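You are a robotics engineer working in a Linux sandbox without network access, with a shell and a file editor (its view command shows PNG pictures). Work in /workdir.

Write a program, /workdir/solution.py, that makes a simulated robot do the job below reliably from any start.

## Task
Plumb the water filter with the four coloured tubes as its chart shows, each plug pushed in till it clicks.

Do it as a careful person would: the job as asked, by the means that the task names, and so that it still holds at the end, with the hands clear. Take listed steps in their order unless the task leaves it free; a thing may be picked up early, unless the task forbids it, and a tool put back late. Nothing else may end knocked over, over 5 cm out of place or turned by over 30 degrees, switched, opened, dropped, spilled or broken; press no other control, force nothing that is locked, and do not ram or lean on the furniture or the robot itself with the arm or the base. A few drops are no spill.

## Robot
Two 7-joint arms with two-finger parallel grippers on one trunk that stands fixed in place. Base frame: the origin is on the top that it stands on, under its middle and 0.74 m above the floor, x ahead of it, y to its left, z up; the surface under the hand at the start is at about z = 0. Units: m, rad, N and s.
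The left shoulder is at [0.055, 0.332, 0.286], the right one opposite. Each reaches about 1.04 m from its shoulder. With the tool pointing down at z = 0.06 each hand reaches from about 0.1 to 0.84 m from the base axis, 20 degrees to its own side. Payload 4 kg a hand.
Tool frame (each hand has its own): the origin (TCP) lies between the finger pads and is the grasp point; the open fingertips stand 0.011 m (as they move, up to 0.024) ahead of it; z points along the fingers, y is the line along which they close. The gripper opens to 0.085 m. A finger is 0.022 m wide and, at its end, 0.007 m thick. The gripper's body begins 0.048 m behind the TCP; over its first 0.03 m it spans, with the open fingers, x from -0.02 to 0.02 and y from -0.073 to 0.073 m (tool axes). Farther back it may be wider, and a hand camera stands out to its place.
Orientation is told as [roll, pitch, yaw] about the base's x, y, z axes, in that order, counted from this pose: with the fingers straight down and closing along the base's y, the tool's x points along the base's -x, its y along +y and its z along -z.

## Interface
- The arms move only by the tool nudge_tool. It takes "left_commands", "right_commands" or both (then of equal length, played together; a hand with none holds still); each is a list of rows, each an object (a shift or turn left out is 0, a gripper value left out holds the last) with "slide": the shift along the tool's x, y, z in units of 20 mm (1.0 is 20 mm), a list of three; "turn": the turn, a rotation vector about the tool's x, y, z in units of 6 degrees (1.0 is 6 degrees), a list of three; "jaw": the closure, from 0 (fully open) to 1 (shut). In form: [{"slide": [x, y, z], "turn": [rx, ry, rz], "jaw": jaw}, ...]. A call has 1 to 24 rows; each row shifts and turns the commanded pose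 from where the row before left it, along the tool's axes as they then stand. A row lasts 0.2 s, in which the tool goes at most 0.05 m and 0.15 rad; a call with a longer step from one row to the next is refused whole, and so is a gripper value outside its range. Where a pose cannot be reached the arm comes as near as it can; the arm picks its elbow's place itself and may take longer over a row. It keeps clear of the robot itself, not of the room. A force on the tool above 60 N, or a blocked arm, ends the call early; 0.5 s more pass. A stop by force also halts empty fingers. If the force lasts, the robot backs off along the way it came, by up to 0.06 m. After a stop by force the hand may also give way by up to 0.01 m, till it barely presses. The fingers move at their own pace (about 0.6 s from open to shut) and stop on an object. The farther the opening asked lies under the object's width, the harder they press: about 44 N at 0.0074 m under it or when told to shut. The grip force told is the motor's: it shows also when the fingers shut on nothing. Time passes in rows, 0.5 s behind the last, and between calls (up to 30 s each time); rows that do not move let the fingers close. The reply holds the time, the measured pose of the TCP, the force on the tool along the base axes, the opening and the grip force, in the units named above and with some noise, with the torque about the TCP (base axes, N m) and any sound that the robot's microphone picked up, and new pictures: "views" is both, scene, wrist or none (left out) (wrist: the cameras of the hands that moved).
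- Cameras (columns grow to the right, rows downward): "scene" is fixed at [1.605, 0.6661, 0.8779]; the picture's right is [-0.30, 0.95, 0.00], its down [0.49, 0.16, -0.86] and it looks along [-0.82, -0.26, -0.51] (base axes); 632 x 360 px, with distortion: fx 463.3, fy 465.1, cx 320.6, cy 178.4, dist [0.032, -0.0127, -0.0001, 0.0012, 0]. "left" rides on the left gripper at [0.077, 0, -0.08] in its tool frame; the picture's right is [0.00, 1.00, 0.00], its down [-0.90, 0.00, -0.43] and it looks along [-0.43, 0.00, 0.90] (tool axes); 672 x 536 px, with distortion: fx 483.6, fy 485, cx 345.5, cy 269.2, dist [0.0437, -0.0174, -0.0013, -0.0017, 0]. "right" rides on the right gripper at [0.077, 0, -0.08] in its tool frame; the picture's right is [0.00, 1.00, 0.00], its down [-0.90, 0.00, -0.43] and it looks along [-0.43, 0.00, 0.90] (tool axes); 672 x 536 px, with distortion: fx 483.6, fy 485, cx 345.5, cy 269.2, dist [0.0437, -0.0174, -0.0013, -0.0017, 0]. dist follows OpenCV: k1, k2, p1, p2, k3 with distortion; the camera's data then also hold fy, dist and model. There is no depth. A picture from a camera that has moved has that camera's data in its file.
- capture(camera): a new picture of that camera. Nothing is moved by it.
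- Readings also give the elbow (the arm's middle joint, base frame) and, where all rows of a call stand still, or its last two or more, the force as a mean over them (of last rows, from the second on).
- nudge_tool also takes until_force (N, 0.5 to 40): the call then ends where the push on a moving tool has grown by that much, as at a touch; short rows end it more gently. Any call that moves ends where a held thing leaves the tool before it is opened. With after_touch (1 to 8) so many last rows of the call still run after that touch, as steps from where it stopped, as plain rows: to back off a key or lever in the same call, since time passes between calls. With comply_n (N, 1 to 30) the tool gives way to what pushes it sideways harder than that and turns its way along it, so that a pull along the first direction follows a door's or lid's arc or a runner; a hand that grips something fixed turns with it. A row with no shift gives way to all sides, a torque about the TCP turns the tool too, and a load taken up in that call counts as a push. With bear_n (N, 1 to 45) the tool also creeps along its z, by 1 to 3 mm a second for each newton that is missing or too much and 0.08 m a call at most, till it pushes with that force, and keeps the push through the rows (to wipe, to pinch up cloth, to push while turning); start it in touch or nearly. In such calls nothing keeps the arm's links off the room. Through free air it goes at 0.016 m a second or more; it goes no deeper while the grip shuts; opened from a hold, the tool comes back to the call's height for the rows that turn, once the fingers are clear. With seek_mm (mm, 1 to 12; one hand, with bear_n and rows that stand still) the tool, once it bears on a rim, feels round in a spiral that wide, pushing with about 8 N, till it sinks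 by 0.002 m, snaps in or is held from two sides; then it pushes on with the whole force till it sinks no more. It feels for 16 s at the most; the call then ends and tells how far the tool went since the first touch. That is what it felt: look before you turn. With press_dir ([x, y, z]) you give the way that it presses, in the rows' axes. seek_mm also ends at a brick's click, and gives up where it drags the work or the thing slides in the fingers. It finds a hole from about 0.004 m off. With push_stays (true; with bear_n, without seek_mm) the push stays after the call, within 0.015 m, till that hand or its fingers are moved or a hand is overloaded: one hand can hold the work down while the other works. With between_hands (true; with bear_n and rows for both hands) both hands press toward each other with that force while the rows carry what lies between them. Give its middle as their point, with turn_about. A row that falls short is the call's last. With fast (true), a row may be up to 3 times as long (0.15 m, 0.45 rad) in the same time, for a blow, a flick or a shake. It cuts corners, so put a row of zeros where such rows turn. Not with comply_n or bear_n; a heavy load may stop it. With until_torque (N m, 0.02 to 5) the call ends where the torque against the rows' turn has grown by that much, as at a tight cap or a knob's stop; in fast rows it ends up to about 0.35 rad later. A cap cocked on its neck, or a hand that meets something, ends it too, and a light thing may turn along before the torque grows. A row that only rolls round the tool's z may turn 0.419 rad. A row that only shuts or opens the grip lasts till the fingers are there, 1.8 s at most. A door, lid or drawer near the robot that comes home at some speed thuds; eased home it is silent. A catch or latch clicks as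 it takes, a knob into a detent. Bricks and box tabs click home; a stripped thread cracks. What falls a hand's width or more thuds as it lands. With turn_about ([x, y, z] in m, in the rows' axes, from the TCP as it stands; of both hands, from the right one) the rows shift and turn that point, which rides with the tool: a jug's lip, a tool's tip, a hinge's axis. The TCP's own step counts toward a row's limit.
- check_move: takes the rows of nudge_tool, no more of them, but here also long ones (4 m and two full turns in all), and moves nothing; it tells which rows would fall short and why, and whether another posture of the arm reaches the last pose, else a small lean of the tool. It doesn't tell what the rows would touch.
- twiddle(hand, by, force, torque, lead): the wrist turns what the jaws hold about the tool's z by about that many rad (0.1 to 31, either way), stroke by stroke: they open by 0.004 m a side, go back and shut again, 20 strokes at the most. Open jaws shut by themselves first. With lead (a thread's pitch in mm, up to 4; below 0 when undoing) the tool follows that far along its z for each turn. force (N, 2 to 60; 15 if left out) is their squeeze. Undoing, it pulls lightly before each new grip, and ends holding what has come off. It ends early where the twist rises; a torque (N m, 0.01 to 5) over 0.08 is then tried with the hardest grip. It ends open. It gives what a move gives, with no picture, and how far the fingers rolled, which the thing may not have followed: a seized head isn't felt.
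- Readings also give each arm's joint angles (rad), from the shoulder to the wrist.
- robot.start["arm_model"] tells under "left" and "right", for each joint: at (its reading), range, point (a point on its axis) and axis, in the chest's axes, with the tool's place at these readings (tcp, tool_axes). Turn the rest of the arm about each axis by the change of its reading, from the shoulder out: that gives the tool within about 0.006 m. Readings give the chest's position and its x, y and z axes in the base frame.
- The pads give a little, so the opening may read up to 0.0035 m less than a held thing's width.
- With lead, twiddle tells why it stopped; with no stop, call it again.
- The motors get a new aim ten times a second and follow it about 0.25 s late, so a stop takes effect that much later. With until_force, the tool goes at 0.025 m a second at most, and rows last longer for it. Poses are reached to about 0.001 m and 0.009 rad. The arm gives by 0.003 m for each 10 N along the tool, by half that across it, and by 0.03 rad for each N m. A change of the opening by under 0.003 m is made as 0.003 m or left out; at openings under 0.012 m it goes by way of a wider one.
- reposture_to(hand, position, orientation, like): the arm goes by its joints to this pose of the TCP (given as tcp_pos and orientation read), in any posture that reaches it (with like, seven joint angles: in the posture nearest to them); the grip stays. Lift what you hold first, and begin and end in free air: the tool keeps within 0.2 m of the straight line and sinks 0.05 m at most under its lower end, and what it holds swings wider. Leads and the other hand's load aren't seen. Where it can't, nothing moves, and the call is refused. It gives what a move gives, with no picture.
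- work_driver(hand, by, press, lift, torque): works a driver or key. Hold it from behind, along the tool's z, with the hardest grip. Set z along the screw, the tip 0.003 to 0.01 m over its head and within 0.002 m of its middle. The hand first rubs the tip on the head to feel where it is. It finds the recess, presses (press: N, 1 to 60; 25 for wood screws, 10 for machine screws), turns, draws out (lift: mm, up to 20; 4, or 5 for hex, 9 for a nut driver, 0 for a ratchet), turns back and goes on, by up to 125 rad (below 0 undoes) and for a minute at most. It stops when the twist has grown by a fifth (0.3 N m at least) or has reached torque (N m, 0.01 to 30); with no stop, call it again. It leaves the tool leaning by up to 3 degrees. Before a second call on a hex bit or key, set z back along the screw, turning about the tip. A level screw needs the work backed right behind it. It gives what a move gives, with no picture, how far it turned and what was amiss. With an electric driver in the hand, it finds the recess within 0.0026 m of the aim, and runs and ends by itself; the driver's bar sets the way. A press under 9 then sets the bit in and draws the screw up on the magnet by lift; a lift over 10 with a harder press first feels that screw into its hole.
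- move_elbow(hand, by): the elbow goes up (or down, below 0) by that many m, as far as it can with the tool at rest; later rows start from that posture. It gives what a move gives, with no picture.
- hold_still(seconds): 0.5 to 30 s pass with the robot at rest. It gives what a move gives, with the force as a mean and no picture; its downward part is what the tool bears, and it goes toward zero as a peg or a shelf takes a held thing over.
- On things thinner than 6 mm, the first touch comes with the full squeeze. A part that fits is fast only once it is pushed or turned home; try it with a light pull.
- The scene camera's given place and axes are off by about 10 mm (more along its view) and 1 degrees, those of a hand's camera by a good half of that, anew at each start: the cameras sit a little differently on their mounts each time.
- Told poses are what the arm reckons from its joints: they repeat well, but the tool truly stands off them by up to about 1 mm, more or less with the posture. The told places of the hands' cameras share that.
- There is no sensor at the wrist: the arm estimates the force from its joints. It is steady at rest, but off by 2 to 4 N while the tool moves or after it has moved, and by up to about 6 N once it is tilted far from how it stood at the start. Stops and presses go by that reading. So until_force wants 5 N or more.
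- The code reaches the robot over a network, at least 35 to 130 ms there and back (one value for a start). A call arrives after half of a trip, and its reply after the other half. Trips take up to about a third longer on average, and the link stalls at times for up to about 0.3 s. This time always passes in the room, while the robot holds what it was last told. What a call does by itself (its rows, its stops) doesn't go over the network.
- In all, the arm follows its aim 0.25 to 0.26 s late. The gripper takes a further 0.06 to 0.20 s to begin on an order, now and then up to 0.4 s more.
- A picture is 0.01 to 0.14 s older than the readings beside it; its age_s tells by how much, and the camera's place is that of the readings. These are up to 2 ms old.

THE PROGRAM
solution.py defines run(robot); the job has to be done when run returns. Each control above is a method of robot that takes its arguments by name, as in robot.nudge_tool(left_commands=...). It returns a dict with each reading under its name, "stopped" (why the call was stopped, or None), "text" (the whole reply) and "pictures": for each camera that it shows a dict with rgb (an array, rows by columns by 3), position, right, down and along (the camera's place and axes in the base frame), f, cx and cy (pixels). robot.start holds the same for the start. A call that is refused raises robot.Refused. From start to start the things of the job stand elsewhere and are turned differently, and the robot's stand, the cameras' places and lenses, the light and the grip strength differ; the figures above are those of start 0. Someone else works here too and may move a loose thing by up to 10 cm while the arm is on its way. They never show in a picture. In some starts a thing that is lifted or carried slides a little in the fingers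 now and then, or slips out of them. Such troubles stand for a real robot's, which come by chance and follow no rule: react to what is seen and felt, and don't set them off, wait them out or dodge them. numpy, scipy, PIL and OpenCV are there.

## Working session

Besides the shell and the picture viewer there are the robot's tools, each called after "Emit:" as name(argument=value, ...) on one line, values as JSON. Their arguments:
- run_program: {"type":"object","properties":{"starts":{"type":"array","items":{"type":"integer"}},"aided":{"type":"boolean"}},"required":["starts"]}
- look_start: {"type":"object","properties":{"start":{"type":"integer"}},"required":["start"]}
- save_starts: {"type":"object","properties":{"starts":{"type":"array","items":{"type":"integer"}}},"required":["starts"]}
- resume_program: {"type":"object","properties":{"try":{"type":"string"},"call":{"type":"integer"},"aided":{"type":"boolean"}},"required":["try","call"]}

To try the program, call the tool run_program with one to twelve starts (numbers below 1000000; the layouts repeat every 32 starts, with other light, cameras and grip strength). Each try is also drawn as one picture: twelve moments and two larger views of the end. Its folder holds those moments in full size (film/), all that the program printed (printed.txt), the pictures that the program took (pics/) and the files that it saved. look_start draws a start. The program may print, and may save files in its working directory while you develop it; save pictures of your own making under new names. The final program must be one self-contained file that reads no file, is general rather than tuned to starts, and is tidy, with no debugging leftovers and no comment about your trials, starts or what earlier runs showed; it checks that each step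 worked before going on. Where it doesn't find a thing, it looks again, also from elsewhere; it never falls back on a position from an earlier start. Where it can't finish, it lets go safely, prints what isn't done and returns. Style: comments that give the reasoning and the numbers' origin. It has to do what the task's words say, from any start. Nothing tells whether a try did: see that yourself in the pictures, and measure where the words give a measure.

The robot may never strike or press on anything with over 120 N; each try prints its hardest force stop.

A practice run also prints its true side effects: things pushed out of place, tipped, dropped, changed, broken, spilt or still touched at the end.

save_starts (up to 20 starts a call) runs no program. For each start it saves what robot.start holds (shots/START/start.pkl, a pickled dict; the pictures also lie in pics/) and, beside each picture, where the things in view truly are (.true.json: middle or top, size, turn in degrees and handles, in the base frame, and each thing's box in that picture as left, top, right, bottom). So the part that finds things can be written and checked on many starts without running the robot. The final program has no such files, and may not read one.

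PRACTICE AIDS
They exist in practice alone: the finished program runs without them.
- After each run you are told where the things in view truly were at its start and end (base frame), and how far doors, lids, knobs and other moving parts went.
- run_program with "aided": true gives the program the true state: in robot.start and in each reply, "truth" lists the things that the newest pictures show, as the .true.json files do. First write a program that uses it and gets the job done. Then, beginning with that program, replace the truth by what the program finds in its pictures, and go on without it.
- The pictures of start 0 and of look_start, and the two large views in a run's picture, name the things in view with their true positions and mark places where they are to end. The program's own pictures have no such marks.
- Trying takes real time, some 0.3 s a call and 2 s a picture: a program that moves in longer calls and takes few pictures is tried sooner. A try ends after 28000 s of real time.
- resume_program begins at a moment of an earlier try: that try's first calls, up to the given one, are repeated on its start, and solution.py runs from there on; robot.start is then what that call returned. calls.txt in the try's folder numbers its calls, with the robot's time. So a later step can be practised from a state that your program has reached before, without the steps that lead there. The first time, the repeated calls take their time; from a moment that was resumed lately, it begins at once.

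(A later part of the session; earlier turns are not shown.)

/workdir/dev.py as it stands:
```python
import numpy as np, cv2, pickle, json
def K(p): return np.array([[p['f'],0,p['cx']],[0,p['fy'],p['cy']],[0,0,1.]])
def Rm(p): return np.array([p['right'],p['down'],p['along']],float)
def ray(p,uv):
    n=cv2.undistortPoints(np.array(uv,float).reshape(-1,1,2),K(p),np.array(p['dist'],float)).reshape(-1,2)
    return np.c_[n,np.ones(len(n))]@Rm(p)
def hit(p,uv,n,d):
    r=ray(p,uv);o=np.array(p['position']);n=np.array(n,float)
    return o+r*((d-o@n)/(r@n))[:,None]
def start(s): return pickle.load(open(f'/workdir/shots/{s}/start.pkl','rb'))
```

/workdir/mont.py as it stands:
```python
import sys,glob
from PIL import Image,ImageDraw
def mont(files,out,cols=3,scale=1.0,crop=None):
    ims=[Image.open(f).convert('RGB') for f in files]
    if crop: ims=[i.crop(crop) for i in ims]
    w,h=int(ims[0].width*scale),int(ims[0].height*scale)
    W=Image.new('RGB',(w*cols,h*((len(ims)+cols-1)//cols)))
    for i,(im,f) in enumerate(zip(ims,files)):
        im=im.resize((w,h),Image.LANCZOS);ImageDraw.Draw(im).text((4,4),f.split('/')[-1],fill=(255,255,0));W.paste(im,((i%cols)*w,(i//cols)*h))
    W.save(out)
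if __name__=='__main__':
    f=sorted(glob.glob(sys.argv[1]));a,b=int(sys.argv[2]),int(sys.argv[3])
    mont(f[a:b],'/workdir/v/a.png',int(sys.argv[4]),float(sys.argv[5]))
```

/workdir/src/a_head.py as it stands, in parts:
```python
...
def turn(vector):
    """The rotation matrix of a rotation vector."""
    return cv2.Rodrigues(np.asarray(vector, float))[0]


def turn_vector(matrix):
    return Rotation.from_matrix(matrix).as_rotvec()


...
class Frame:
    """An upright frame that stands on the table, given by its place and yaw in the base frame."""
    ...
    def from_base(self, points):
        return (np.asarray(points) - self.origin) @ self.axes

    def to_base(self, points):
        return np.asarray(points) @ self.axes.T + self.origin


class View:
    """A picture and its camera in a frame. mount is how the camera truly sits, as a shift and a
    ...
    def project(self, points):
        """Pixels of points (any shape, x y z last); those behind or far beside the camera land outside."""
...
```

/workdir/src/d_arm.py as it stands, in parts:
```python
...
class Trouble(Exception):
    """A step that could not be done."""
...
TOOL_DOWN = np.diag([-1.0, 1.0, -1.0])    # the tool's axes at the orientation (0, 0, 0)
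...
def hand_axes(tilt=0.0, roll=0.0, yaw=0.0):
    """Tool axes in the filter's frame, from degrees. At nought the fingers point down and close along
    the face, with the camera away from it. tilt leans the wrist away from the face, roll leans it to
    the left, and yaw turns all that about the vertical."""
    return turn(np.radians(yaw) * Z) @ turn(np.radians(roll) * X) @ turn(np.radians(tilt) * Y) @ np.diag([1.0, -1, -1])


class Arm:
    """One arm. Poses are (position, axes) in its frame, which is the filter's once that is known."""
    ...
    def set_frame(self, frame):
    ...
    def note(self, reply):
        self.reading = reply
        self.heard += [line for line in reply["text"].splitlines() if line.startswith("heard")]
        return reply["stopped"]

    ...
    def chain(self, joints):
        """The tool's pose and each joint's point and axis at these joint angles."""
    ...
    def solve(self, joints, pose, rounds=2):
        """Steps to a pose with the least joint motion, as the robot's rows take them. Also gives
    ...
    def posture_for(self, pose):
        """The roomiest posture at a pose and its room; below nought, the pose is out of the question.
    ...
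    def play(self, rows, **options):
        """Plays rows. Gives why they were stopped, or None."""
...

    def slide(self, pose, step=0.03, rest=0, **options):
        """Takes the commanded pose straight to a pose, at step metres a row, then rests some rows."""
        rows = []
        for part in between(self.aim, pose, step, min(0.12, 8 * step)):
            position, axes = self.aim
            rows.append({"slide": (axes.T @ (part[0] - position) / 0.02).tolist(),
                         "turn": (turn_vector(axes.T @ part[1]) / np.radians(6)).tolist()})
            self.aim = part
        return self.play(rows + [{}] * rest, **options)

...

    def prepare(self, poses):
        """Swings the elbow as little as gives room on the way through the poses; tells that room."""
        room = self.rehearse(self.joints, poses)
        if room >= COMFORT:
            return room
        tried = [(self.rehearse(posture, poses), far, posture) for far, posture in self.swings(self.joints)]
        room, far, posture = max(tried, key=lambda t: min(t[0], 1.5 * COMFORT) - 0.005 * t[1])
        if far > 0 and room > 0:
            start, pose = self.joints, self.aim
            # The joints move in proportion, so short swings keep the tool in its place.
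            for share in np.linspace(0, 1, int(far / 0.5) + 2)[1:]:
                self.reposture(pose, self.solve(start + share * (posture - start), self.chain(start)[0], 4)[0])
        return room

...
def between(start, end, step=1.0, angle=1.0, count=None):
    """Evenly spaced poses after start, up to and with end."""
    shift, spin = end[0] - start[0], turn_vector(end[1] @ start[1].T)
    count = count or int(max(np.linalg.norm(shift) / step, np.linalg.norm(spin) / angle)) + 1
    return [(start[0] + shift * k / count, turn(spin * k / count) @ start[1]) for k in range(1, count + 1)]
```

```bash
cd /workdir && sed -n '/^def run/,$p' runs/003_start16/solution.py; sed -n '/^def run/,$p' runs/004_start16/solution.py; python3 - <<'E'
from dev import *
s=start(0);print(s['text'][:1500]); print(s.keys()); print(s['pictures']['left'].keys()); print(s['arm_model']['left'])
E
```

```text
def run(robot):
    h=Hand(robot,'right')
    a=np.array([0.42,-0.20,0]); ang=np.radians(-45)
    from_=np.array
    a,b=np.array(A),np.array(B); U=(b-a)/np.linalg.norm(b-a); W=np.array([U[1],-U[0],0]); Z=np.array([0,0,1.])
    def P(u,w,z): return a+u*U+w*W+z*Z
    def T(tilt,yaw=0,roll=0):
        R=np.c_[W,np.cross(-Z,W),-Z]
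        return rv(Z*np.radians(yaw))@rv(W*np.radians(roll))@rv(np.cross(Z,W)*np.radians(tilt))@R
    h.move(P(0.1,0.2,0.45),h.R)
    r=h.shot(); print(r['text'], r.keys())
    h.move(P(0.15,0.2,0.35),T(0));h.shot()
    h.move(P(0.25,0.2,0.35),T(40));h.shot()
    h.move(P(0.25,0.2,0.35),T(60));h.shot()
    h.move(P(0.25,0.2,0.2),T(20));h.shot()
    h.move(P(0.25,0.15,0.2),T(-15));h.shot()
    for u in (0.08,0.2,0.32,0.42):
        h.move(P(u,0.09,0.08),T(20,0,10 if u>0.3 else 0));h.shot()
    h.move(P(0.3,0.15,0.2),T(20,30,0));h.shot()
    h.move(P(0.3,0.15,0.2),T(20,-30,0));h.shot()
    h.shot('scene')
def run(robot):
    h=Hand(robot,'right')
    o=np.array([0.5425,-0.4506,0]);F=rv([0,0,np.radians(-135.35)]);W,U,Z=F.T
    def P(x,y,z): return o+F@[x,y,z]
    def T(tilt,yaw=0,roll=0):
        R=np.c_[W,np.cross(-Z,W),-Z]
        return rv(Z*np.radians(yaw))@rv(W*np.radians(roll))@rv(U*np.radians(tilt))@R
    def jaw(w): return 1-w/0.085
    def say(t): print(t,'tcp',np.round((h.p-o)@F,4),'F',np.round(np.array(h.st['right_contact_force'])@F,1),'w',h.st['right_width'],h.st['right_gripper_force'],h.st['stopped'],{k:v for k,v in h.st.items() if 'sound' in k})
    h.move(P(0.2,-0.05,0.3),T(0),jaw=jaw(0.03))
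    h.move(P(0.12,-0.07,0.04),T(0)); say('above'); print(h.st['text'])
    h.move(P(0.12,-0.07,0.015),T(0),step=0.003,until_force=5); say('touch'); print(h.st['text'])
    h.st=robot.hold_still(seconds=0.5); say('still')
    h.move(P(0.12,-0.07,0.06),T(0))
    # plug
    c=np.array([0.1097,-0.0291,0.008]);d=np.array([-0.9918,-0.128,0]);c=c-0.0045*d
    yaw=np.degrees(np.arctan2(-d[1],-d[0]))
    R=T(20,yaw); tip=P(*(c-0.001*d)); tip[2]=0.0053
    g=tip-0.0243*R[:,2]
    h.move(g+[0,0,0.04],R); h.shot()
    h.move(g+[0,0,0.005],R,step=0.02)
    h.move(g,R,step=0.005); say('down'); h.shot()
    h.run([{'jaw':1.0}]); say('grip'); h.shot()
    Rg=h.R; pg=h.p
    tip_t=Rg.T@(P(*(c+0.029*d))-pg); print('tip in tool',tip_t)
    h.move(pg+[0,0,0.06],R); say('lift'); h.shot()
    R=T(20,0)
    def at(x): return P(x,0.146,0.038)-R@tip_t
    h.move(at(0.04)+[0,0,0.03],R); h.move(at(0.02),R); h.shot(); h.move(at(0.004),R); h.move(at(0.004),R); say('pre'); h.shot()
    for i in range(12):
        h.run([{'slide':list(R.T@(-W)*0.1)},{},{}]); say('in %d'%i)
        if 'click' in h.st['text']: print(h.st['text'])
        if i%3==2: h.shot()
        if np.array(h.st['right_contact_force'])@W>35: break
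    print(h.st['text'])
    for i in range(5):
        h.run([{'slide':list(R.T@(W)*0.1)},{},{}]); say('out %d'%i)
        if np.array(h.st['right_contact_force'])@W<-8: break
    h.run([{'jaw':jaw(0.03)}]); say('open'); h.shot()
    h.move(h.p-0.06*R[:,2],R); h.shot()
    h.move(P(0.15,0.1,0.2),T(-10)); h.shot()
clock: 0.0
left_tcp_pos: [0.2699, 0.3726, 0.5111]
left_orientation: [0.0, 0.0, 0.002]
left_contact_force: [0.0, 0.0, 0.0]
left_torque: [0.0, 0.0, 0.0]
left_width: 0.0851
left_gripper_force: 0.0
left_joint angles: [-1.126, -0.227, -0.597, 1.342, -0.138, 1.986, -2.658]
left_elbow: [0.012, 0.244, 0.695]
right_tcp_pos: [0.3704, 0.067, 0.4598]
right_orientation: [0.002, 0.0, 0.0]
right_contact_force: [0.0, 0.0, 0.0]
right_torque: [0.0, 0.0, 0.0]
right_width: 0.0851
right_gripper_force: 0.1
right_joint angles: [0.908, 0.531, 0.01, 0.646, -0.005, 1.963, 2.239]
right_elbow: [0.195, -0.165, 0.6491]
chest position: [-0.0, 0.0001, 0.2859]
chest axes: [[1.0, 0.0, 0.0], [0.0, 1.0, 0.0], [0.0, 0.0, 1.0]]
dict_keys(['stopped', 'text', 'clock', 'left_tcp_pos', 'left_orientation', 'left_contact_force', 'left_torque', 'left_width', 'left_gripper_force', 'left_joint angles', 'left_elbow', 'right_tcp_pos', 'right_orientation', 'right_contact_force', 'right_torque', 'right_width', 'right_gripper_force', 'right_joint angles', 'right_elbow', 'chest position', 'chest axes', 'pictures', 'arm_model'])
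dict_keys(['position', 'right', 'down', 'along', 'f', 'cx', 'cy', 'fy', 'dist', 'model', 'age_s', 'rgb'])
{'at': [-1.12626, -0.22689, -0.59725, 1.34129, -0.13858, 1.98549, -2.65796], 'range': [[-3.05433, 3.05433], [-2.19911, 2.19911], [-3.05433, 3.05433], [0.03491, 2.53073], [-3.05433, 3.05433], [-2.04204, 2.04204], [-3.05433, 3.05433]], 'point': [[0.06, 0.33, -0.1283], [0.0551, 0.3323, 0.0], [0.029, 0.2923, 0.205], [0.0119, 0.2442, 0.4092], [0.184, 0.3277, 0.4924], [0.2698, 0.3727, 0.535], [0.2699, 0.3726, 0.3676]], 'axis': [[0.0, 0.0, -1.0], [-0.9028, 0.43, 0.0], [-0.0967, -0.2031, 0.9744], [-0.511, 0.8503, 0.1265], [0.8098, 0.4267, 0.4028], [-0.4662, 0.8847, 0.0001], [-0.0002, 0.0, -1.0]], 'slides': [False, False, False, False, False, False, False], 'tcp': [0.2699, 0.3726, 0.2255], 'tool_axes': [[-1.0, -0.0014, 0.0002], [-0.0014, 1.0, 0.0], [-0.0002, 0.0, -1.0]]}
```

```bash
cd /workdir && python3 - <<'E'
s=open('src/d_arm.py').read()
old=s[s.index("    def slide(self, pose, step=0.03"):s.index("    def prepare(self, poses):")]
new='''    def rows_to(self, pose, step=0.03):
        """The rows that take the commanded pose straight to a pose, at step metres a row."""
        rows = []
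        for part in between(self.aim, pose, step, min(0.12, 8 * step)):
            position, axes = self.aim
            rows.append({"slide": (axes.T @ (part[0] - position) / 0.02).tolist(),
                         "turn": (turn_vector(axes.T @ part[1]) / np.radians(6)).tolist()})
            self.aim = part
        return rows

    def slide(self, pose, step=0.03, rest=0, **options):
        return self.play(self.rows_to(pose, step) + [{}] * rest, **options)

    def reposture(self, joints, pose=None):
        """Goes to these joint angles, with the tool exactly at a pose if one is given."""
        pose = pose or self.chain(joints)[0]
        orientation = Rotation.from_matrix(self.frame.axes @ pose[1] @ TOOL_DOWN).as_euler("xyz")
        try:
            stopped = self.note(self.robot.reposture_to(hand=self.side, position=self.frame.to_base(pose[0]).tolist(),
                                                        orientation=orientation.tolist(), like=joints.tolist()))
        except self.robot.Refused as refusal:
            raise Trouble(str(refusal))
        self.aim = self.pose if stopped else pose
        if stopped:
            raise Trouble(stopped)

    def swing_to(self, joints):
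        """Moves all joints in proportion, in parts short enough to leave the robot no other way."""
        for posture in np.linspace(self.joints, joints, int(np.abs(joints - self.joints).max() / 0.8) + 2)[1:]:
            self.reposture(posture)

    def rise(self, height):
        """Straight up, leaning the hand only as far as the limit of the sixth joint demands."""
        rows, joints, (position, axes) = [], self.joints, self.aim
        while position[2] < height:
            position = position + 0.015 * Z
            for _ in range(4):
                joints = self.solve(joints, (position, axes))[0]
                joints[5] = np.clip(joints[5], *(0.96 * self.limits[5]))
                axes = self.chain(joints)[0][1]
            rows += self.rows_to((position, axes))
        if self.play(rows):
            raise Trouble("the arm cannot rise")

'''
s=s.replace(old,new)
s=s.replace("self.reposture(pose, self.solve(start + share * (posture - start), self.chain(start)[0], 4)[0])","self.reposture(self.solve(start + share * (posture - start), self.chain(start)[0], 4)[0], pose)")
open('src/d_arm.py','w').write(s)
E
cat > fake.py <<'E'
# kinematic stand-in for the robot, for testing the motion planning offline
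import sys,time,os,pickle,glob
import numpy as np
def load(g,files=None):
    for f in sorted(glob.glob('/workdir/src/[a-y]_*.py')):
        if files is None or os.path.basename(f)[0] in files: exec(compile(open(f).read(),f,'exec'),g)
load(globals())
from dev import start
np.set_printoptions(precision=3,suppress=True,linewidth=200)
LOC={**pickle.load(open('/workdir/loc0.pkl','rb')),**pickle.load(open('/workdir/loc1.pkl','rb'))}
def frame_for(n):
    f=np.mean([v[:2] for k,v in LOC.items() if k%32==n%32],0)
    return Frame(*f,np.radians(-45 if f[1]>0 else -135))
class Fake:
    class Refused(Exception): pass
    def __init__(s,n):
        s.start=start(n); s.st=dict(s.start); s.frame=frame_for(n)
        s.k={d:Arm(s,d) for d in('left','right')}; s.f={d:Arm(s,d) for d in('left','right')}
        for a in s.f.values(): a.set_frame(s.frame)
        s.q={d:s.k[d].joints for d in s.k}; s.aim={d:s.k[d].pose for d in s.k}; s.log=[]; s.calls=0; s.reposts=0
    def reply(s):
        s.st=dict(s.st); s.calls+=1
        for d in s.k:
            p,A=s.k[d].chain(s.q[d])[0]
            s.st[d+'_tcp_pos']=list(p); s.st[d+'_orientation']=list(Rotation.from_matrix(A@TOOL_DOWN).as_euler('xyz')); s.st[d+'_joint angles']=list(s.q[d])
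        return s.st
    def nudge_tool(s,left_commands=None,right_commands=None,**k):
        d='left' if left_commands else 'right'
        for r in left_commands or right_commands:
            p,A=s.aim[d]; s.aim[d]=(p+A@np.array(r.get('slide',[0,0,0]))*0.02,A@turn(np.array(r.get('turn',[0,0,0]))*np.radians(6)))
            s.q[d]=np.clip(s.k[d].solve(s.q[d],s.aim[d],4)[0],*s.k[d].limits.T); s.log.append(s.f[d].room(s.q[d]))
        return s.reply()
    def reposture_to(s,hand,position,orientation,like):
        s.aim[hand]=(np.array(position),Rotation.from_euler('xyz',orientation).as_matrix()@TOOL_DOWN); s.reposts+=1
        q=s.k[hand].solve(np.array(like),s.aim[hand],5)[0]
        for t in np.linspace(s.q[hand],q,5): s.log.append(s.f[hand].room(t))
        s.q[hand]=q; return s.reply()
E
cat > t_go.py <<'E'
from fake import *
for n in range(64):
    r=Fake(n); side='left' if r.frame.origin[1]>0 else 'right'
    a=Arm(r,side); a.set_frame(r.frame); a.rise(0.57 if a.pose[0][0]<0.08 else 0)
    a.doubt=0.035
    out=[]
    for pose in [(np.array([0.22,-0.15,0.5]),hand_axes(10,0,-20)),(np.array([0.2,-0.1,0.35]),hand_axes(20,0,-15))]:
        q,room=a.posture_for(pose)
        if q is None: out.append('none'); continue
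        path=[a.room(t) for t in np.linspace(a.joints,q,25)]
        out.append('%.3f path %.3f %s'%(room,min(path[1:]),q.round(1)))
    print(n,side[0],'%.3f'%min(r.log or [9]),a.pose[1][:,2].round(2),a.joints.round(1),*out)
E
python3 t_go.py
```

```text
0 l 0.013 [ 0.07  0.25 -0.97] [-1.1 -0.4 -0.4  1.2 -0.2  2.  -2.6] none 0.020 path 0.001 [0.4 0.7 0.4 0.7 0.  1.9 1. ]
1 l 0.013 [ 0.08  0.27 -0.96] [-0.9 -0.3 -0.3  1.2 -0.1  2.  -2.6] none 0.009 path 0.009 [ 0.4  0.8  0.5  0.6 -0.   2.   1. ]
2 l 0.017 [ 0.05  0.27 -0.96] [-0.1  0.3  0.6  0.7 -0.2  1.9 -2.6] none -0.002 path -0.006 [0.4 0.8 0.3 0.5 0.  2.  0.9]
3 l 0.012 [ 0.07  0.29 -0.96] [-1.2 -0.4 -0.4  1.2 -0.2  2.  -2.5] none 0.004 path 0.004 [0.3 0.8 0.3 0.6 0.  2.  1. ]
4 l 0.012 [ 0.07  0.29 -0.95] [-1.1 -0.4 -0.4  1.2 -0.2  2.  -2.5] none 0.018 path 0.004 [0.4 0.7 0.4 0.7 0.  1.9 1. ]
5 l -0.029 [ 0.27  0.08 -0.96] [ 0.9 -0.4  0.3  1.2  0.2  2.   2.6] none 0.006 path -0.045 [ 0.4  0.8  0.5  0.6 -0.   2.   1. ]
6 l -0.039 [ 0.3   0.05 -0.95] [ 1.2 -0.4  0.4  1.3  0.2  2.   2.5] none 0.014 path -0.058 [0.4 0.8 0.4 0.7 0.  2.  1. ]
7 l 0.012 [ 0.05  0.3  -0.95] [-1.2 -0.4 -0.4  1.2 -0.2  2.  -2.5] none 0.020 path -0.002 [0.4 0.7 0.4 0.7 0.  1.9 0.9]
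8 r 0.012 [-0.3   0.05 -0.95] [ 1.1 -0.4  0.4  1.3  0.2  2.   2.5] 0.037 path 0.013 [-1.  -0.1 -0.1  1.3 -0.2  1.9 -1.8] 0.159 path 0.019 [-1.2  0.  -0.1  1.8 -0.4  1.4 -1.5]
9 l -0.058 [ 0.35  0.02 -0.94] [ 1.3 -0.5  0.4  1.3  0.3  2.   2.4] none 0.006 path -0.079 [0.4 0.8 0.3 0.6 0.  2.  1. ]
10 r 9.000 [ 0.  0. -1.] [ 1.3 -0.4  0.5  1.4  0.2  2.   2.5] 0.042 path 0.001 [-0.9 -0.1 -0.1  1.3 -0.2  1.8 -1.9] 0.167 path 0.006 [-1.1  0.  -0.1  1.7 -0.4  1.3 -1.6]
11 l 0.013 [ 0.08  0.28 -0.96] [-1.1 -0.4 -0.4  1.2 -0.2  2.  -2.6] none -0.001 path -0.006 [0.4 0.8 0.3 0.5 0.  2.  1. ]
12 r 0.012 [-0.05  0.27 -0.96] [-1.2 -0.4 -0.4  1.3 -0.2  2.  -2.5] 0.032 path 0.013 [-1.2 -0.1 -0.   1.3 -0.2  1.9 -1.6] 0.150 path 0.018 [-1.3  0.  -0.1  1.8 -0.3  1.4 -1.4]
13 l -0.034 [ 0.27  0.08 -0.96] [ 0.9 -0.4  0.3  1.2  0.2  2.   2.6] none 0.002 path -0.050 [0.4 0.8 0.3 0.6 0.  2.  1. ]
14 r 9.000 [ 0.  0. -1.] [-1.4 -0.3 -0.8  1.4 -0.2  1.9 -2.7] 0.042 path 0.027 [-0.9 -0.1 -0.   1.3 -0.2  1.8 -1.9] 0.168 path 0.032 [-1.1 -0.  -0.1  1.8 -0.4  1.3 -1.6]
15 l -0.054 [ 0.27  0.08 -0.96] [ 0.9 -0.4  0.3  1.3  0.2  2.   2.6] none 0.008 path -0.070 [0.4 0.8 0.3 0.6 0.  2.  1. ]
16 r 9.000 [-0.  0. -1.] [-0.6 -0.1 -0.2  1.4 -0.   1.8 -2.7] 0.043 path 0.043 [-0.9 -0.1 -0.   1.4 -0.2  1.8 -1.9] 0.170 path 0.064 [-1.1 -0.  -0.1  1.8 -0.4  1.3 -1.6]
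17 l -0.070 [ 0.33  0.05 -0.94] [ 1.1 -0.5  0.3  1.3  0.2  2.   2.5] none 0.009 path -0.087 [ 0.4  0.8  0.5  0.6 -0.   2.   1. ]
18 l 0.006 [ 0.09  0.27 -0.96] [-0.8 -0.3 -0.2  1.2 -0.1  2.  -2.6] none 0.014 path 0.011 [ 0.4  0.8  0.5  0.7 -0.   2.   1. ]
19 l 0.005 [ 0.09  0.28 -0.96] [-0.8 -0.4 -0.2  1.2 -0.1  2.  -2.6] none -0.008 path -0.008 [0.3 0.9 0.3 0.5 0.  2.  1. ]
20 l 0.015 [ 0.07  0.22 -0.97] [-0.1  0.1  0.4  0.9 -0.   1.9 -2.7] none 0.022 path 0.011 [0.4 0.7 0.4 0.7 0.  1.9 1. ]
21 r 9.000 [ 0.  0. -1.] [-0.8 -0.1 -0.3  1.4 -0.   1.8 -2.7] 0.035 path 0.035 [-1.1 -0.1 -0.   1.3 -0.2  1.9 -1.7] 0.155 path 0.063 [-1.2  0.  -0.1  1.8 -0.4  1.4 -1.4]
22 r 9.000 [-0.  0. -1.] [-0.2 -0.   0.1  1.4  0.   1.8 -2.9] 0.044 path 0.044 [-0.9 -0.1 -0.   1.3 -0.2  1.8 -1.9] 0.170 path 0.056 [-1.1  0.  -0.1  1.8 -0.4  1.3 -1.6]
23 l -0.068 [ 0.28  0.1  -0.96] [ 0.8 -0.4  0.2  1.3  0.1  2.   2.7] none -0.000 path -0.083 [0.4 0.8 0.3 0.6 0.  2.  1. ]
24 l -0.054 [ 0.28  0.09 -0.95] [ 0.9 -0.4  0.3  1.3  0.1  2.   2.6] none -0.002 path -0.070 [0.4 0.8 0.3 0.5 0.  2.  1. ]
25 r 9.000 [ 0.  0. -1.] [ 1.3 -0.4  0.5  1.4  0.2  2.   2.5] 0.040 path 0.002 [-1.  -0.1 -0.1  1.4 -0.2  1.9 -1.9] 0.165 path 0.007 [-1.1 -0.  -0.1  1.8 -0.4  1.4 -1.6]
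26 r 9.000 [ 0.  0. -1.] [-0.6 -0.1 -0.2  1.4 -0.   1.8 -2.7] 0.036 path 0.036 [-1.1 -0.1 -0.   1.3 -0.2  1.9 -1.8] 0.157 path 0.063 [-1.2  0.  -0.1  1.8 -0.4  1.4 -1.5]
27 l -0.033 [ 0.29  0.06 -0.96] [ 1.1 -0.4  0.4  1.2  0.2  2.   2.5] none 0.006 path -0.051 [0.4 0.8 0.3 0.6 0.  2.  1. ]
28 l -0.045 [ 0.31  0.04 -0.95] [ 1.2 -0.4  0.4  1.3  0.2  2.   2.5] none 0.008 path -0.064 [ 0.4  0.8  0.5  0.6 -0.   2.   1. ]
29 r 9.000 [ 0.  0. -1.] [-1.3 -0.3 -0.8  1.4 -0.2  1.9 -2.6] 0.038 path 0.026 [-1.  -0.1 -0.   1.3 -0.2  1.9 -1.8] 0.160 path 0.031 [-1.2  0.  -0.1  1.8 -0.4  1.4 -1.5]
30 l 0.013 [ 0.05  0.23 -0.97] [ 0.2  0.1  0.8  0.9 -0.1  1.9 -2.6] none none
31 l -0.043 [ 0.31  0.04 -0.95] [ 1.2 -0.4  0.4  1.3  0.2  2.   2.4] none 0.010 path -0.062 [ 0.4  0.8  0.5  0.6 -0.   2.   1. ]
32 l -0.024 [ 0.28  0.09 -0.96] [ 0.9 -0.4  0.3  1.2  0.1  2.   2.6] none 0.020 path -0.042 [0.4 0.7 0.4 0.7 0.  1.9 1. ]
33 l 0.013 [ 0.08  0.27 -0.96] [-1.  -0.3 -0.4  1.2 -0.2  2.  -2.6] none 0.009 path 0.009 [ 0.4  0.8  0.5  0.6 -0.   2.   1. ]
34 l 0.013 [ 0.1   0.26 -0.96] [-0.9 -0.3 -0.3  1.2 -0.1  2.  -2.7] none -0.002 path -0.009 [0.4 0.8 0.3 0.5 0.  2.  0.9]
35 l 0.006 [ 0.04  0.3  -0.95] [-1.2 -0.4 -0.4  1.3 -0.2  2.  -2.4] none 0.004 path 0.004 [0.3 0.8 0.3 0.6 0.  2.  1. ]
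36 l 0.012 [ 0.07  0.29 -0.95] [-1.2 -0.4 -0.5  1.2 -0.2  2.  -2.5] none 0.018 path 0.003 [0.4 0.7 0.4 0.7 0.  1.9 1. ]
37 l -0.062 [ 0.32  0.09 -0.94] [ 0.9 -0.5  0.3  1.3  0.2  2.   2.6] none 0.006 path -0.077 [ 0.4  0.8  0.5  0.6 -0.   2.   1. ]
38 l 0.015 [ 0.07  0.22 -0.97] [-0.1  0.1  0.3  0.9 -0.   1.9 -2.7] none 0.014 path 0.014 [0.4 0.8 0.4 0.7 0.  2.  1. ]
39 l -0.037 [ 0.34 -0.01 -0.94] [ 1.5 -0.5  0.4  1.3  0.3  2.   2.3] none 0.020 path -0.062 [0.4 0.7 0.4 0.7 0.  1.9 0.9]
40 r 9.000 [ 0.  0. -1.] [-0.4 -0.  -0.   1.4 -0.   1.8 -2.8] 0.037 path 0.037 [-1.  -0.1 -0.   1.3 -0.2  1.9 -1.8] 0.159 path 0.064 [-1.2  0.  -0.1  1.8 -0.4  1.4 -1.5]
41 l 0.013 [ 0.08  0.27 -0.96] [-1.1 -0.4 -0.4  1.2 -0.2  2.  -2.6] none 0.007 path 0.007 [ 0.4  0.8  0.5  0.6 -0.   2.   1. ]
42 r 0.004 [-0.32  0.05 -0.95] [ 1.2 -0.4  0.4  1.3  0.2  2.   2.4] 0.042 path 0.014 [-0.9 -0.1 -0.1  1.3 -0.2  1.8 -1.9] 0.167 path 0.019 [-1.1  0.  -0.1  1.7 -0.4  1.3 -1.6]
43 l 0.015 [ 0.07  0.22 -0.97] [-0.1  0.1  0.4  0.9 -0.   1.9 -2.7] none -0.001 path -0.001 [0.4 0.8 0.3 0.5 0.  2.  1. ]
44 r 0.012 [-0.31  0.05 -0.95] [ 1.1 -0.4  0.4  1.3  0.2  2.   2.5] 0.032 path 0.013 [-1.2 -0.1 -0.1  1.3 -0.2  1.9 -1.6] 0.150 path 0.018 [-1.3  0.  -0.1  1.8 -0.3  1.4 -1.4]
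45 l 0.013 [ 0.1   0.25 -0.96] [-0.9 -0.3 -0.4  1.2 -0.2  2.  -2.7] none 0.002 path 0.002 [0.4 0.8 0.3 0.6 0.  2.  1. ]
46 r 9.000 [ 0.  0. -1.] [-0.3 -0.   0.   1.4  0.   1.8 -2.8] 0.042 path 0.042 [-0.9 -0.1 -0.   1.3 -0.2  1.8 -1.9] 0.167 path 0.064 [-1.1 -0.  -0.1  1.8 -0.4  1.3 -1.6]
47 l -0.032 [ 0.28  0.07 -0.96] [ 1.1 -0.4  0.4  1.2  0.2  2.   2.5] none 0.008 path -0.050 [0.4 0.8 0.3 0.6 0.  2.  1. ]
48 r 9.000 [ 0.  0. -1.] [-0.9 -0.1 -0.3  1.4 -0.   1.8 -2.6] 0.043 path 0.043 [-0.9 -0.1 -0.   1.4 -0.2  1.8 -1.9] 0.170 path 0.063 [-1.1 -0.  -0.1  1.8 -0.4  1.3 -1.6]
49 l -0.049 [ 0.31  0.04 -0.95] [ 1.2 -0.4  0.4  1.3  0.2  2.   2.4] none 0.009 path -0.068 [ 0.4  0.8  0.5  0.6 -0.   2.   1. ]
50 l 0.013 [ 0.09  0.25 -0.96] [-0.9 -0.3 -0.4  1.2 -0.2  2.  -2.7] none 0.014 path 0.008 [ 0.4  0.8  0.5  0.7 -0.   2.   1. ]
51 l 0.015 [ 0.06  0.22 -0.97] [-0.   0.1  0.5  0.9 -0.   1.9 -2.7] none -0.008 path -0.008 [0.3 0.9 0.3 0.5 0.  2.  1. ]
52 l 0.013 [ 0.1   0.25 -0.96] [-0.8 -0.3 -0.3  1.2 -0.1  2.  -2.7] none 0.020 path 0.011 [ 0.5  0.8  0.7  0.8 -0.2  1.9  1.1]
53 r 0.011 [-0.28  0.11 -0.95] [ 1.3 -0.4  0.6  1.2  0.3  2.   2.7] 0.035 path 0.012 [-1.1 -0.1 -0.1  1.3 -0.2  1.9 -1.7] 0.155 path 0.017 [-1.2  0.  -0.1  1.8 -0.4  1.4 -1.4]
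54 r 9.000 [-0. -0. -1.] [-1.3 -0.3 -0.8  1.5 -0.2  1.8 -2.7] 0.044 path 0.044 [-0.9 -0.1 -0.   1.3 -0.2  1.8 -1.9] 0.170 path 0.051 [-1.1  0.  -0.1  1.8 -0.4  1.3 -1.6]
55 l 0.013 [ 0.09  0.26 -0.96] [-0.9 -0.3 -0.3  1.2 -0.1  2.  -2.6] none -0.000 path -0.004 [0.4 0.8 0.3 0.6 0.  2.  1. ]
56 l 0.013 [ 0.09  0.27 -0.96] [-0.9 -0.3 -0.3  1.2 -0.2  2.  -2.6] none -0.002 path -0.004 [0.4 0.8 0.3 0.5 0.  2.  1. ]
57 r 9.000 [ 0.  0. -1.] [-1.2 -0.3 -0.6  1.4 -0.2  2.  -2.6] 0.040 path 0.009 [-0.9 -0.1 -0.   1.4 -0.2  1.9 -1.9] 0.165 path 0.014 [-1.1 -0.  -0.1  1.8 -0.4  1.4 -1.6]
58 r 9.000 [-0. -0. -1.] [-0.6 -0.1 -0.1  1.4 -0.   1.8 -2.7] 0.036 path 0.036 [-1.1 -0.1 -0.   1.3 -0.2  1.9 -1.8] 0.158 path 0.063 [-1.2  0.  -0.1  1.8 -0.4  1.4 -1.5]
59 l 0.013 [ 0.09  0.19 -0.98] [-0.3 -0.1  0.   1.1  0.   2.  -2.8] none 0.006 path 0.006 [0.4 0.8 0.3 0.6 0.  2.  1. ]
60 l 0.013 [ 0.1   0.19 -0.98] [-0.2 -0.1  0.1  1.   0.   2.  -2.8] none 0.008 path 0.008 [ 0.4  0.8  0.5  0.6 -0.   2.   1. ]
61 r 9.000 [ 0.  0. -1.] [-0.2 -0.   0.1  1.4  0.   1.8 -2.8] 0.038 path 0.038 [-1.  -0.1 -0.   1.3 -0.2  1.9 -1.8] 0.160 path 0.062 [-1.2  0.  -0.1  1.8 -0.4  1.4 -1.5]
62 l 0.012 [ 0.08  0.29 -0.96] [-1.2 -0.4 -0.5  1.2 -0.2  2.  -2.5] none none
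63 l 0.013 [ 0.08  0.17 -0.98] [-0.3 -0.1  0.1  1.1  0.   2.  -2.8] none 0.010 path 0.010 [ 0.4  0.8  0.5  0.6 -0.   2.   1. ]
```

```bash
cd /workdir && cat > t_go.py <<'E'
from fake import *
rows=[]
for n,v in sorted(LOC.items()):
    r=Fake(n); side='left' if r.frame.origin[1]>0 else 'right'
    if side=='right': continue
    a=Arm(r,side); a.set_frame(Frame(v[0],v[1],v[3]))
    el=a.frame.from_base(a.reading[side+'_elbow'])
    rows.append((a.pose[0][1],n,a.pose[0],el,a.joints[0],v))
for r in sorted(rows): print(*r[1:])
E
python3 t_go.py; python3 - <<'E'
import sys; sys.path.insert(0,'/workdir')
from mont import mont
mont([f'/workdir/shots/{s}/pics/000_scene.png' for s in (17,23,37,15,2,59)],'/workdir/v/a.png',3,1.0)
E
```

```text
Traceback (most recent call last):
  File "/workdir/t_go.py", line 6, in <module>
    a=Arm(r,side); a.set_frame(Frame(v[0],v[1],v[3]))
                                               ~^^^
IndexError: index 3 is out of bounds for axis 0 with size 3
```

View /workdir/v/a.png

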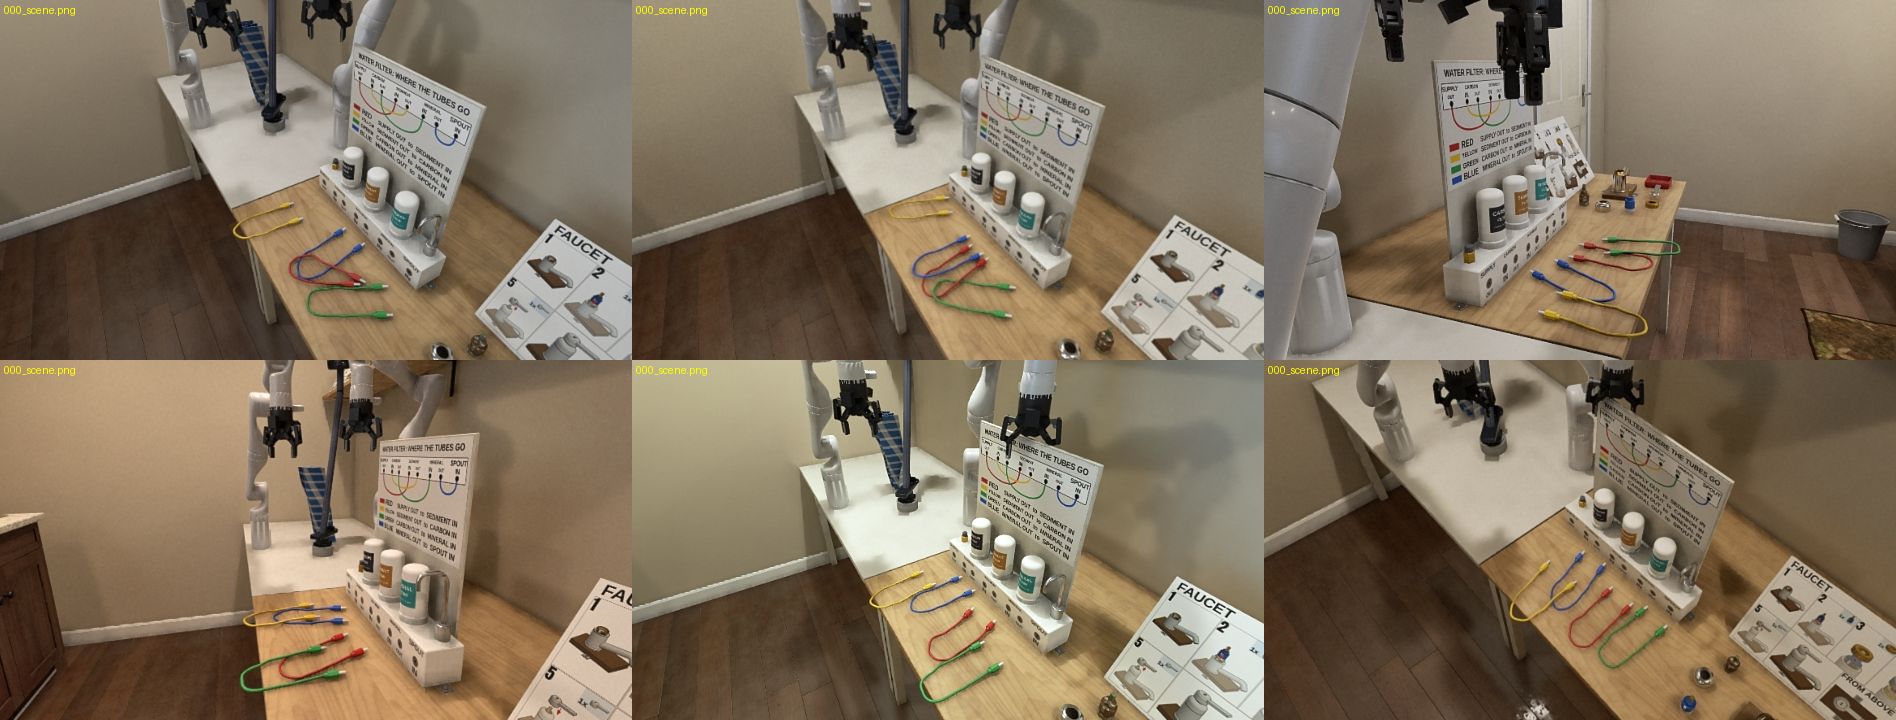

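```bash
cd /workdir && sed -i 's/Frame(v\[0\],v\[1\],v\[3\])/Frame(*v)/' t_go.py && python3 t_go.py; python3 - <<'E'
import sys; sys.path.insert(0,'/workdir')
from fake import *
for n in sorted(LOC):
    p=start(n)['pictures']['scene']; f=frame_for(n)
    v=View(p,f); px=v.project(np.array([[-0.4,-0.4,0.6],[-0.4,-0.1,0.6],[-0.4,-0.7,0.6]]))
    if ((px>0)&(px<[632,360])).all(1).any(): print(n,f.origin[1]>0,v.position,px.round(0).tolist())
E
```

```text
65 [-0.048 -0.351  0.501] [-0.334 -0.403  0.688] 1.168 [0.539 0.488 5.486]
37 [-0.069 -0.351  0.509] [-0.343 -0.427  0.686] 0.927 [0.532 0.491 5.488]
27 [-0.04  -0.338  0.506] [-0.322 -0.401  0.693] 1.127 [0.532 0.477 5.482]
5 [-0.044 -0.338  0.46 ] [-0.337 -0.418  0.689] 0.915 [0.525 0.484 5.495]
9 [-0.062 -0.338  0.46 ] [-0.361 -0.34   0.673] 1.335 [0.524 0.485 5.513]
47 [-0.051 -0.335  0.522] [-0.327 -0.399  0.695] 1.084 [0.533 0.474 5.508]
107 [-0.042 -0.335  0.46 ] [-0.335 -0.412  0.687] 0.953 [0.52  0.484 5.483]
75 [-0.079 -0.333  0.46 ] [-0.373 -0.409  0.689] 0.915 [0.544 0.46  5.509]
32 [-0.057 -0.33   0.522] [-0.325 -0.421  0.696] 0.894 [0.534 0.462 5.472]
6 [-0.043 -0.327  0.489] [-0.333 -0.376  0.687] 1.18 [0.519 0.475 5.485]
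17 [-0.09  -0.327  0.49 ] [-0.379 -0.369  0.68 ] 1.129 [0.532 0.461 5.503]
13 [-0.059 -0.321  0.46 ] [-0.355 -0.392  0.69 ] 0.927 [0.521 0.465 5.52 ]
31 [-0.039 -0.314  0.46 ] [-0.339 -0.349  0.683] 1.218 [0.505 0.471 5.499]
23 [-0.097 -0.313  0.499] [-0.373 -0.405  0.687] 0.775 [0.522 0.45  5.504]
28 [-0.055 -0.313  0.46 ] [-0.356 -0.344  0.683] 1.206 [0.511 0.465 5.518]
24 [-0.055 -0.312  0.46 ] [-0.348 -0.394  0.686] 0.878 [0.506 0.467 5.5  ]
49 [-0.047 -0.311  0.505] [-0.332 -0.348  0.687] 1.21 [0.502 0.47  5.515]
15 [-0.071 -0.304  0.481] [-0.358 -0.379  0.686] 0.904 [0.504 0.457 5.511]
39 [-0.031 -0.292  0.485] [-0.322 -0.278  0.675] 1.518 [0.483 0.462 5.506]
35 [-0.121 -0.289  0.516] [-0.172 -0.569  0.692] -1.19 [0.542 0.5   5.479]
1 [-0.092 -0.276  0.46 ] [-0.189 -0.564  0.691] -0.904 [0.52  0.508 5.492]
109 [-0.084 -0.27   0.482] [-0.161 -0.558  0.689] -1.356 [0.538 0.488 5.486]
19 [-0.139 -0.267  0.523] [-0.223 -0.538  0.696] -0.826 [0.54  0.466 5.456]
97 [-0.122 -0.264  0.505] [-0.238 -0.532  0.696] -0.967 [0.542 0.478 5.521]
56 [-0.143 -0.263  0.46 ] [-0.244 -0.55   0.692] -0.948 [0.55  0.464 5.506]
62 [-0.128 -0.261  0.46 ] [-0.218 -0.551  0.689] -1.222 [0.553 0.463 5.512]
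55 [-0.118 -0.258  0.46 ] [-0.22  -0.545  0.692] -0.888 [0.529 0.475 5.491]
34 [-0.126 -0.256  0.46 ] [-0.237 -0.54   0.693] -0.86 [0.537 0.466 5.493]
41 [-0.1   -0.254  0.46 ] [-0.193 -0.543  0.691] -1.096 [0.527 0.474 5.485]
11 [-0.12  -0.252  0.46 ] [-0.21  -0.542  0.691] -1.112 [0.536 0.463 5.495]
18 [-0.136 -0.247  0.521] [-0.24  -0.512  0.696] -0.806 [0.52  0.469 5.517]
4 [-0.112 -0.247  0.505] [-0.197 -0.523  0.693] -1.148 [0.516 0.475 5.514]
7 [-0.133 -0.244  0.46 ] [-0.194 -0.541  0.686] -1.183 [0.522 0.462 5.506]
50 [-0.092 -0.242  0.46 ] [-0.208 -0.523  0.694] -0.913 [0.508 0.476 5.501]
33 [-0.097 -0.242  0.503] [-0.191 -0.519  0.695] -0.991 [0.504 0.477 5.489]
123 [-0.077 -0.241  0.46 ] [-0.184 -0.528  0.693] -0.948 [0.499 0.483 5.484]
52 [-0.068 -0.236  0.46 ] [-0.184 -0.518  0.694] -0.819 [0.49  0.485 5.473]
45 [-0.097 -0.236  0.46 ] [-0.208 -0.519  0.694] -0.916 [0.511 0.463 5.479]
3 [-0.113 -0.234  0.46 ] [-0.197 -0.526  0.689] -1.182 [0.515 0.461 5.514]
36 [-0.092 -0.233  0.46 ] [-0.168 -0.527  0.688] -1.223 [0.504 0.469 5.497]
0 [-0.077 -0.215  0.511] [-0.172 -0.487  0.695] -1.126 [0.475 0.473 5.511]
77 [-0.101 -0.182  0.46 ] [-0.24  -0.457  0.706] -0.318 [0.54  0.479 5.488]
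60 [-0.097 -0.169  0.46 ] [-0.242 -0.442  0.706] -0.251 [0.529 0.474 5.5  ]
63 [-0.114 -0.166  0.481] [-0.248 -0.439  0.706] -0.29 [0.531 0.467 5.498]
59 [-0.136 -0.159  0.46 ] [-0.275 -0.435  0.706] -0.318 [0.546 0.443 5.498]
91 [-0.152 -0.093  0.46 ] [-0.202 -0.398  0.705] -0.173 [0.517 0.485 5.51 ]
51 [-0.091 -0.093  0.461] [-0.177 -0.388  0.701] -0.044 [0.533 0.48  5.477]
30 [-0.101 -0.091  0.46 ] [-0.181 -0.387  0.699] 0.173 [0.541 0.472 5.507]
38 [-0.084 -0.063  0.46 ] [-0.187 -0.352  0.701] -0.145 [0.508 0.466 5.507]
43 [-0.093 -0.054  0.46 ] [-0.197 -0.343  0.701] -0.106 [0.508 0.457 5.525]
20 [-0.101 -0.051  0.46 ] [-0.195 -0.344  0.701] -0.14 [0.51  0.444 5.483]
2 [-0.1    0.025  0.459] [-0.155 -0.27   0.677] -0.176 [0.512 0.446 5.504]
0 True [0.638 0.918 0.878] [[416.0, -5.0], [481.0, 12.0], [368.0, -17.0]]
1 True [ 0.529 -0.876  0.494] [[-63.0, -1.0], [89.0, 17.0], [-315.0, -34.0]]
2 True [0.492 0.605 0.742] [[395.0, 6.0], [464.0, 16.0], [347.0, -1.0]]
3 True [0.686 0.412 0.81 ] [[353.0, -6.0], [433.0, 6.0], [291.0, -14.0]]
7 True [0.372 0.667 0.775] [[431.0, -4.0], [497.0, 12.0], [388.0, -15.0]]
9 True [0.586 0.495 0.836] [[381.0, -15.0], [459.0, 2.0], [324.0, -27.0]]
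10 False [0.32  0.753 0.449] [[446.0, 59.0], [508.0, 45.0], [407.0, 67.0]]
11 True [ 0.697 -0.624  0.73 ] [[20.0, 38.0], [152.0, 27.0], [-188.0, 58.0]]
12 False [0.858 1.001 1.357] [[376.0, 33.0], [430.0, 60.0], [332.0, 12.0]]
13 True [ 0.68  -0.651  0.737] [[35.0, 38.0], [163.0, 26.0], [-168.0, 58.0]]
14 False [0.295 0.433 1.032] [[448.0, -31.0], [521.0, 25.0], [398.0, -70.0]]
15 True [0.34  0.766 0.472] [[440.0, 56.0], [501.0, 45.0], [402.0, 63.0]]
16 False [0.851 0.732 0.931] [[372.0, -13.0], [448.0, 3.0], [312.0, -25.0]]
17 True [0.495 0.582 0.832] [[402.0, -16.0], [474.0, 3.0], [351.0, -29.0]]
19 True [0.715 0.544 0.425] [[366.0, 63.0], [439.0, 54.0], [313.0, 70.0]]
21 False [0.479 0.593 0.854] [[408.0, -20.0], [479.0, 1.0], [358.0, -35.0]]
23 True [0.506 0.593 0.786] [[396.0, -3.0], [466.0, 11.0], [347.0, -13.0]]
26 False [0.417 0.672 0.865] [[423.0, 11.0], [484.0, 33.0], [381.0, -3.0]]
27 True [ 0.426 -0.897  0.553] [[-112.0, -1.0], [57.0, 9.0], [-359.0, -23.0]]
29 False [0.733 1.098 1.383] [[406.0, 44.0], [454.0, 74.0], [367.0, 19.0]]
32 True [ 0.557 -0.801  0.661] [[-106.0, 10.0], [63.0, 1.0], [-350.0, 33.0]]
35 True [ 0.478 -0.555  0.971] [[-90.0, 78.0], [71.0, 10.0], [-283.0, 197.0]]
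36 True [0.431 0.623 0.817] [[425.0, -14.0], [497.0, 5.0], [376.0, -28.0]]
37 True [ 0.457 -0.919  0.506] [[-65.0, -3.0], [84.0, 15.0], [-307.0, -38.0]]
39 True [0.748 0.487 0.727] [[347.0, 12.0], [423.0, 18.0], [289.0, 8.0]]
40 False [0.411 0.574 0.957] [[417.0, 17.0], [478.0, 46.0], [375.0, -3.0]]
41 True [ 0.57  -0.858  0.489] [[-44.0, 2.0], [101.0, 19.0], [-298.0, -28.0]]
42 False [0.483 0.654 1.225] [[434.0, -39.0], [507.0, 12.0], [379.0, -79.0]]
43 True [ 0.428 -0.92   0.522] [[-53.0, 21.0], [92.0, 35.0], [-293.0, -9.0]]
44 False [0.416 0.316 1.132] [[361.0, 11.0], [426.0, 47.0], [309.0, -18.0]]
45 True [ 0.595 -0.689  0.762] [[-58.0, 49.0], [95.0, 27.0], [-278.0, 94.0]]
47 True [ 0.52  -0.501  1.019] [[-73.0, 72.0], [81.0, 6.0], [-287.0, 177.0]]
49 True [ 0.642 -0.642  0.797] [[-22.0, 48.0], [118.0, 25.0], [-249.0, 88.0]]
50 True [0.519 0.636 0.746] [[402.0, 7.0], [471.0, 17.0], [355.0, -1.0]]
51 True [0.318 0.72  0.574] [[450.0, 39.0], [518.0, 36.0], [408.0, 41.0]]
52 True [0.85  0.785 1.547] [[367.0, -9.0], [427.0, 25.0], [316.0, -38.0]]
53 False [0.466 0.791 1.218] [[421.0, 26.0], [472.0, 63.0], [382.0, -3.0]]
56 True [0.414 0.603 0.847] [[418.0, -19.0], [488.0, 3.0], [370.0, -35.0]]
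57 False [0.77  0.811 0.962] [[384.0, -8.0], [455.0, 11.0], [329.0, -22.0]]
58 False [0.903 0.927 1.48 ] [[375.0, 38.0], [429.0, 67.0], [329.0, 14.0]]
60 True [0.684 0.527 0.77 ] [[363.0, 5.0], [435.0, 14.0], [309.0, -2.0]]
62 True [0.524 0.594 0.782] [[393.0, 1.0], [463.0, 14.0], [343.0, -8.0]]
63 True [0.589 0.56  0.769] [[378.0, 3.0], [446.0, 14.0], [329.0, -4.0]]
65 True [ 0.575 -0.617  0.926] [[-56.0, 59.0], [93.0, 13.0], [-297.0, 137.0]]
77 True [ 0.531 -0.862  0.455] [[-47.0, 16.0], [100.0, 39.0], [-297.0, -28.0]]
91 True [ 0.426 -0.882  0.499] [[-108.0, -9.0], [63.0, 13.0], [-336.0, -58.0]]
97 True [0.899 0.618 0.976] [[361.0, -7.0], [441.0, 10.0], [296.0, -20.0]]
107 True [0.547 0.524 0.832] [[387.0, -16.0], [466.0, 2.0], [330.0, -28.0]]
109 True [ 0.494 -0.885  0.464] [[-83.0, -7.0], [77.0, 17.0], [-346.0, -57.0]]
123 True [0.814 0.725 0.978] [[377.0, -10.0], [453.0, 9.0], [317.0, -25.0]]
```

```bash
cd /workdir && python3 - <<'E'
import sys; sys.path.insert(0,'/workdir')
from mont import mont
mont([f'/workdir/shots/{s}/pics/000_scene.png' for s in (15,19,51,10,29,58)],'/workdir/v/a.png',2,1.5)
E
```

```text
(no output)
```

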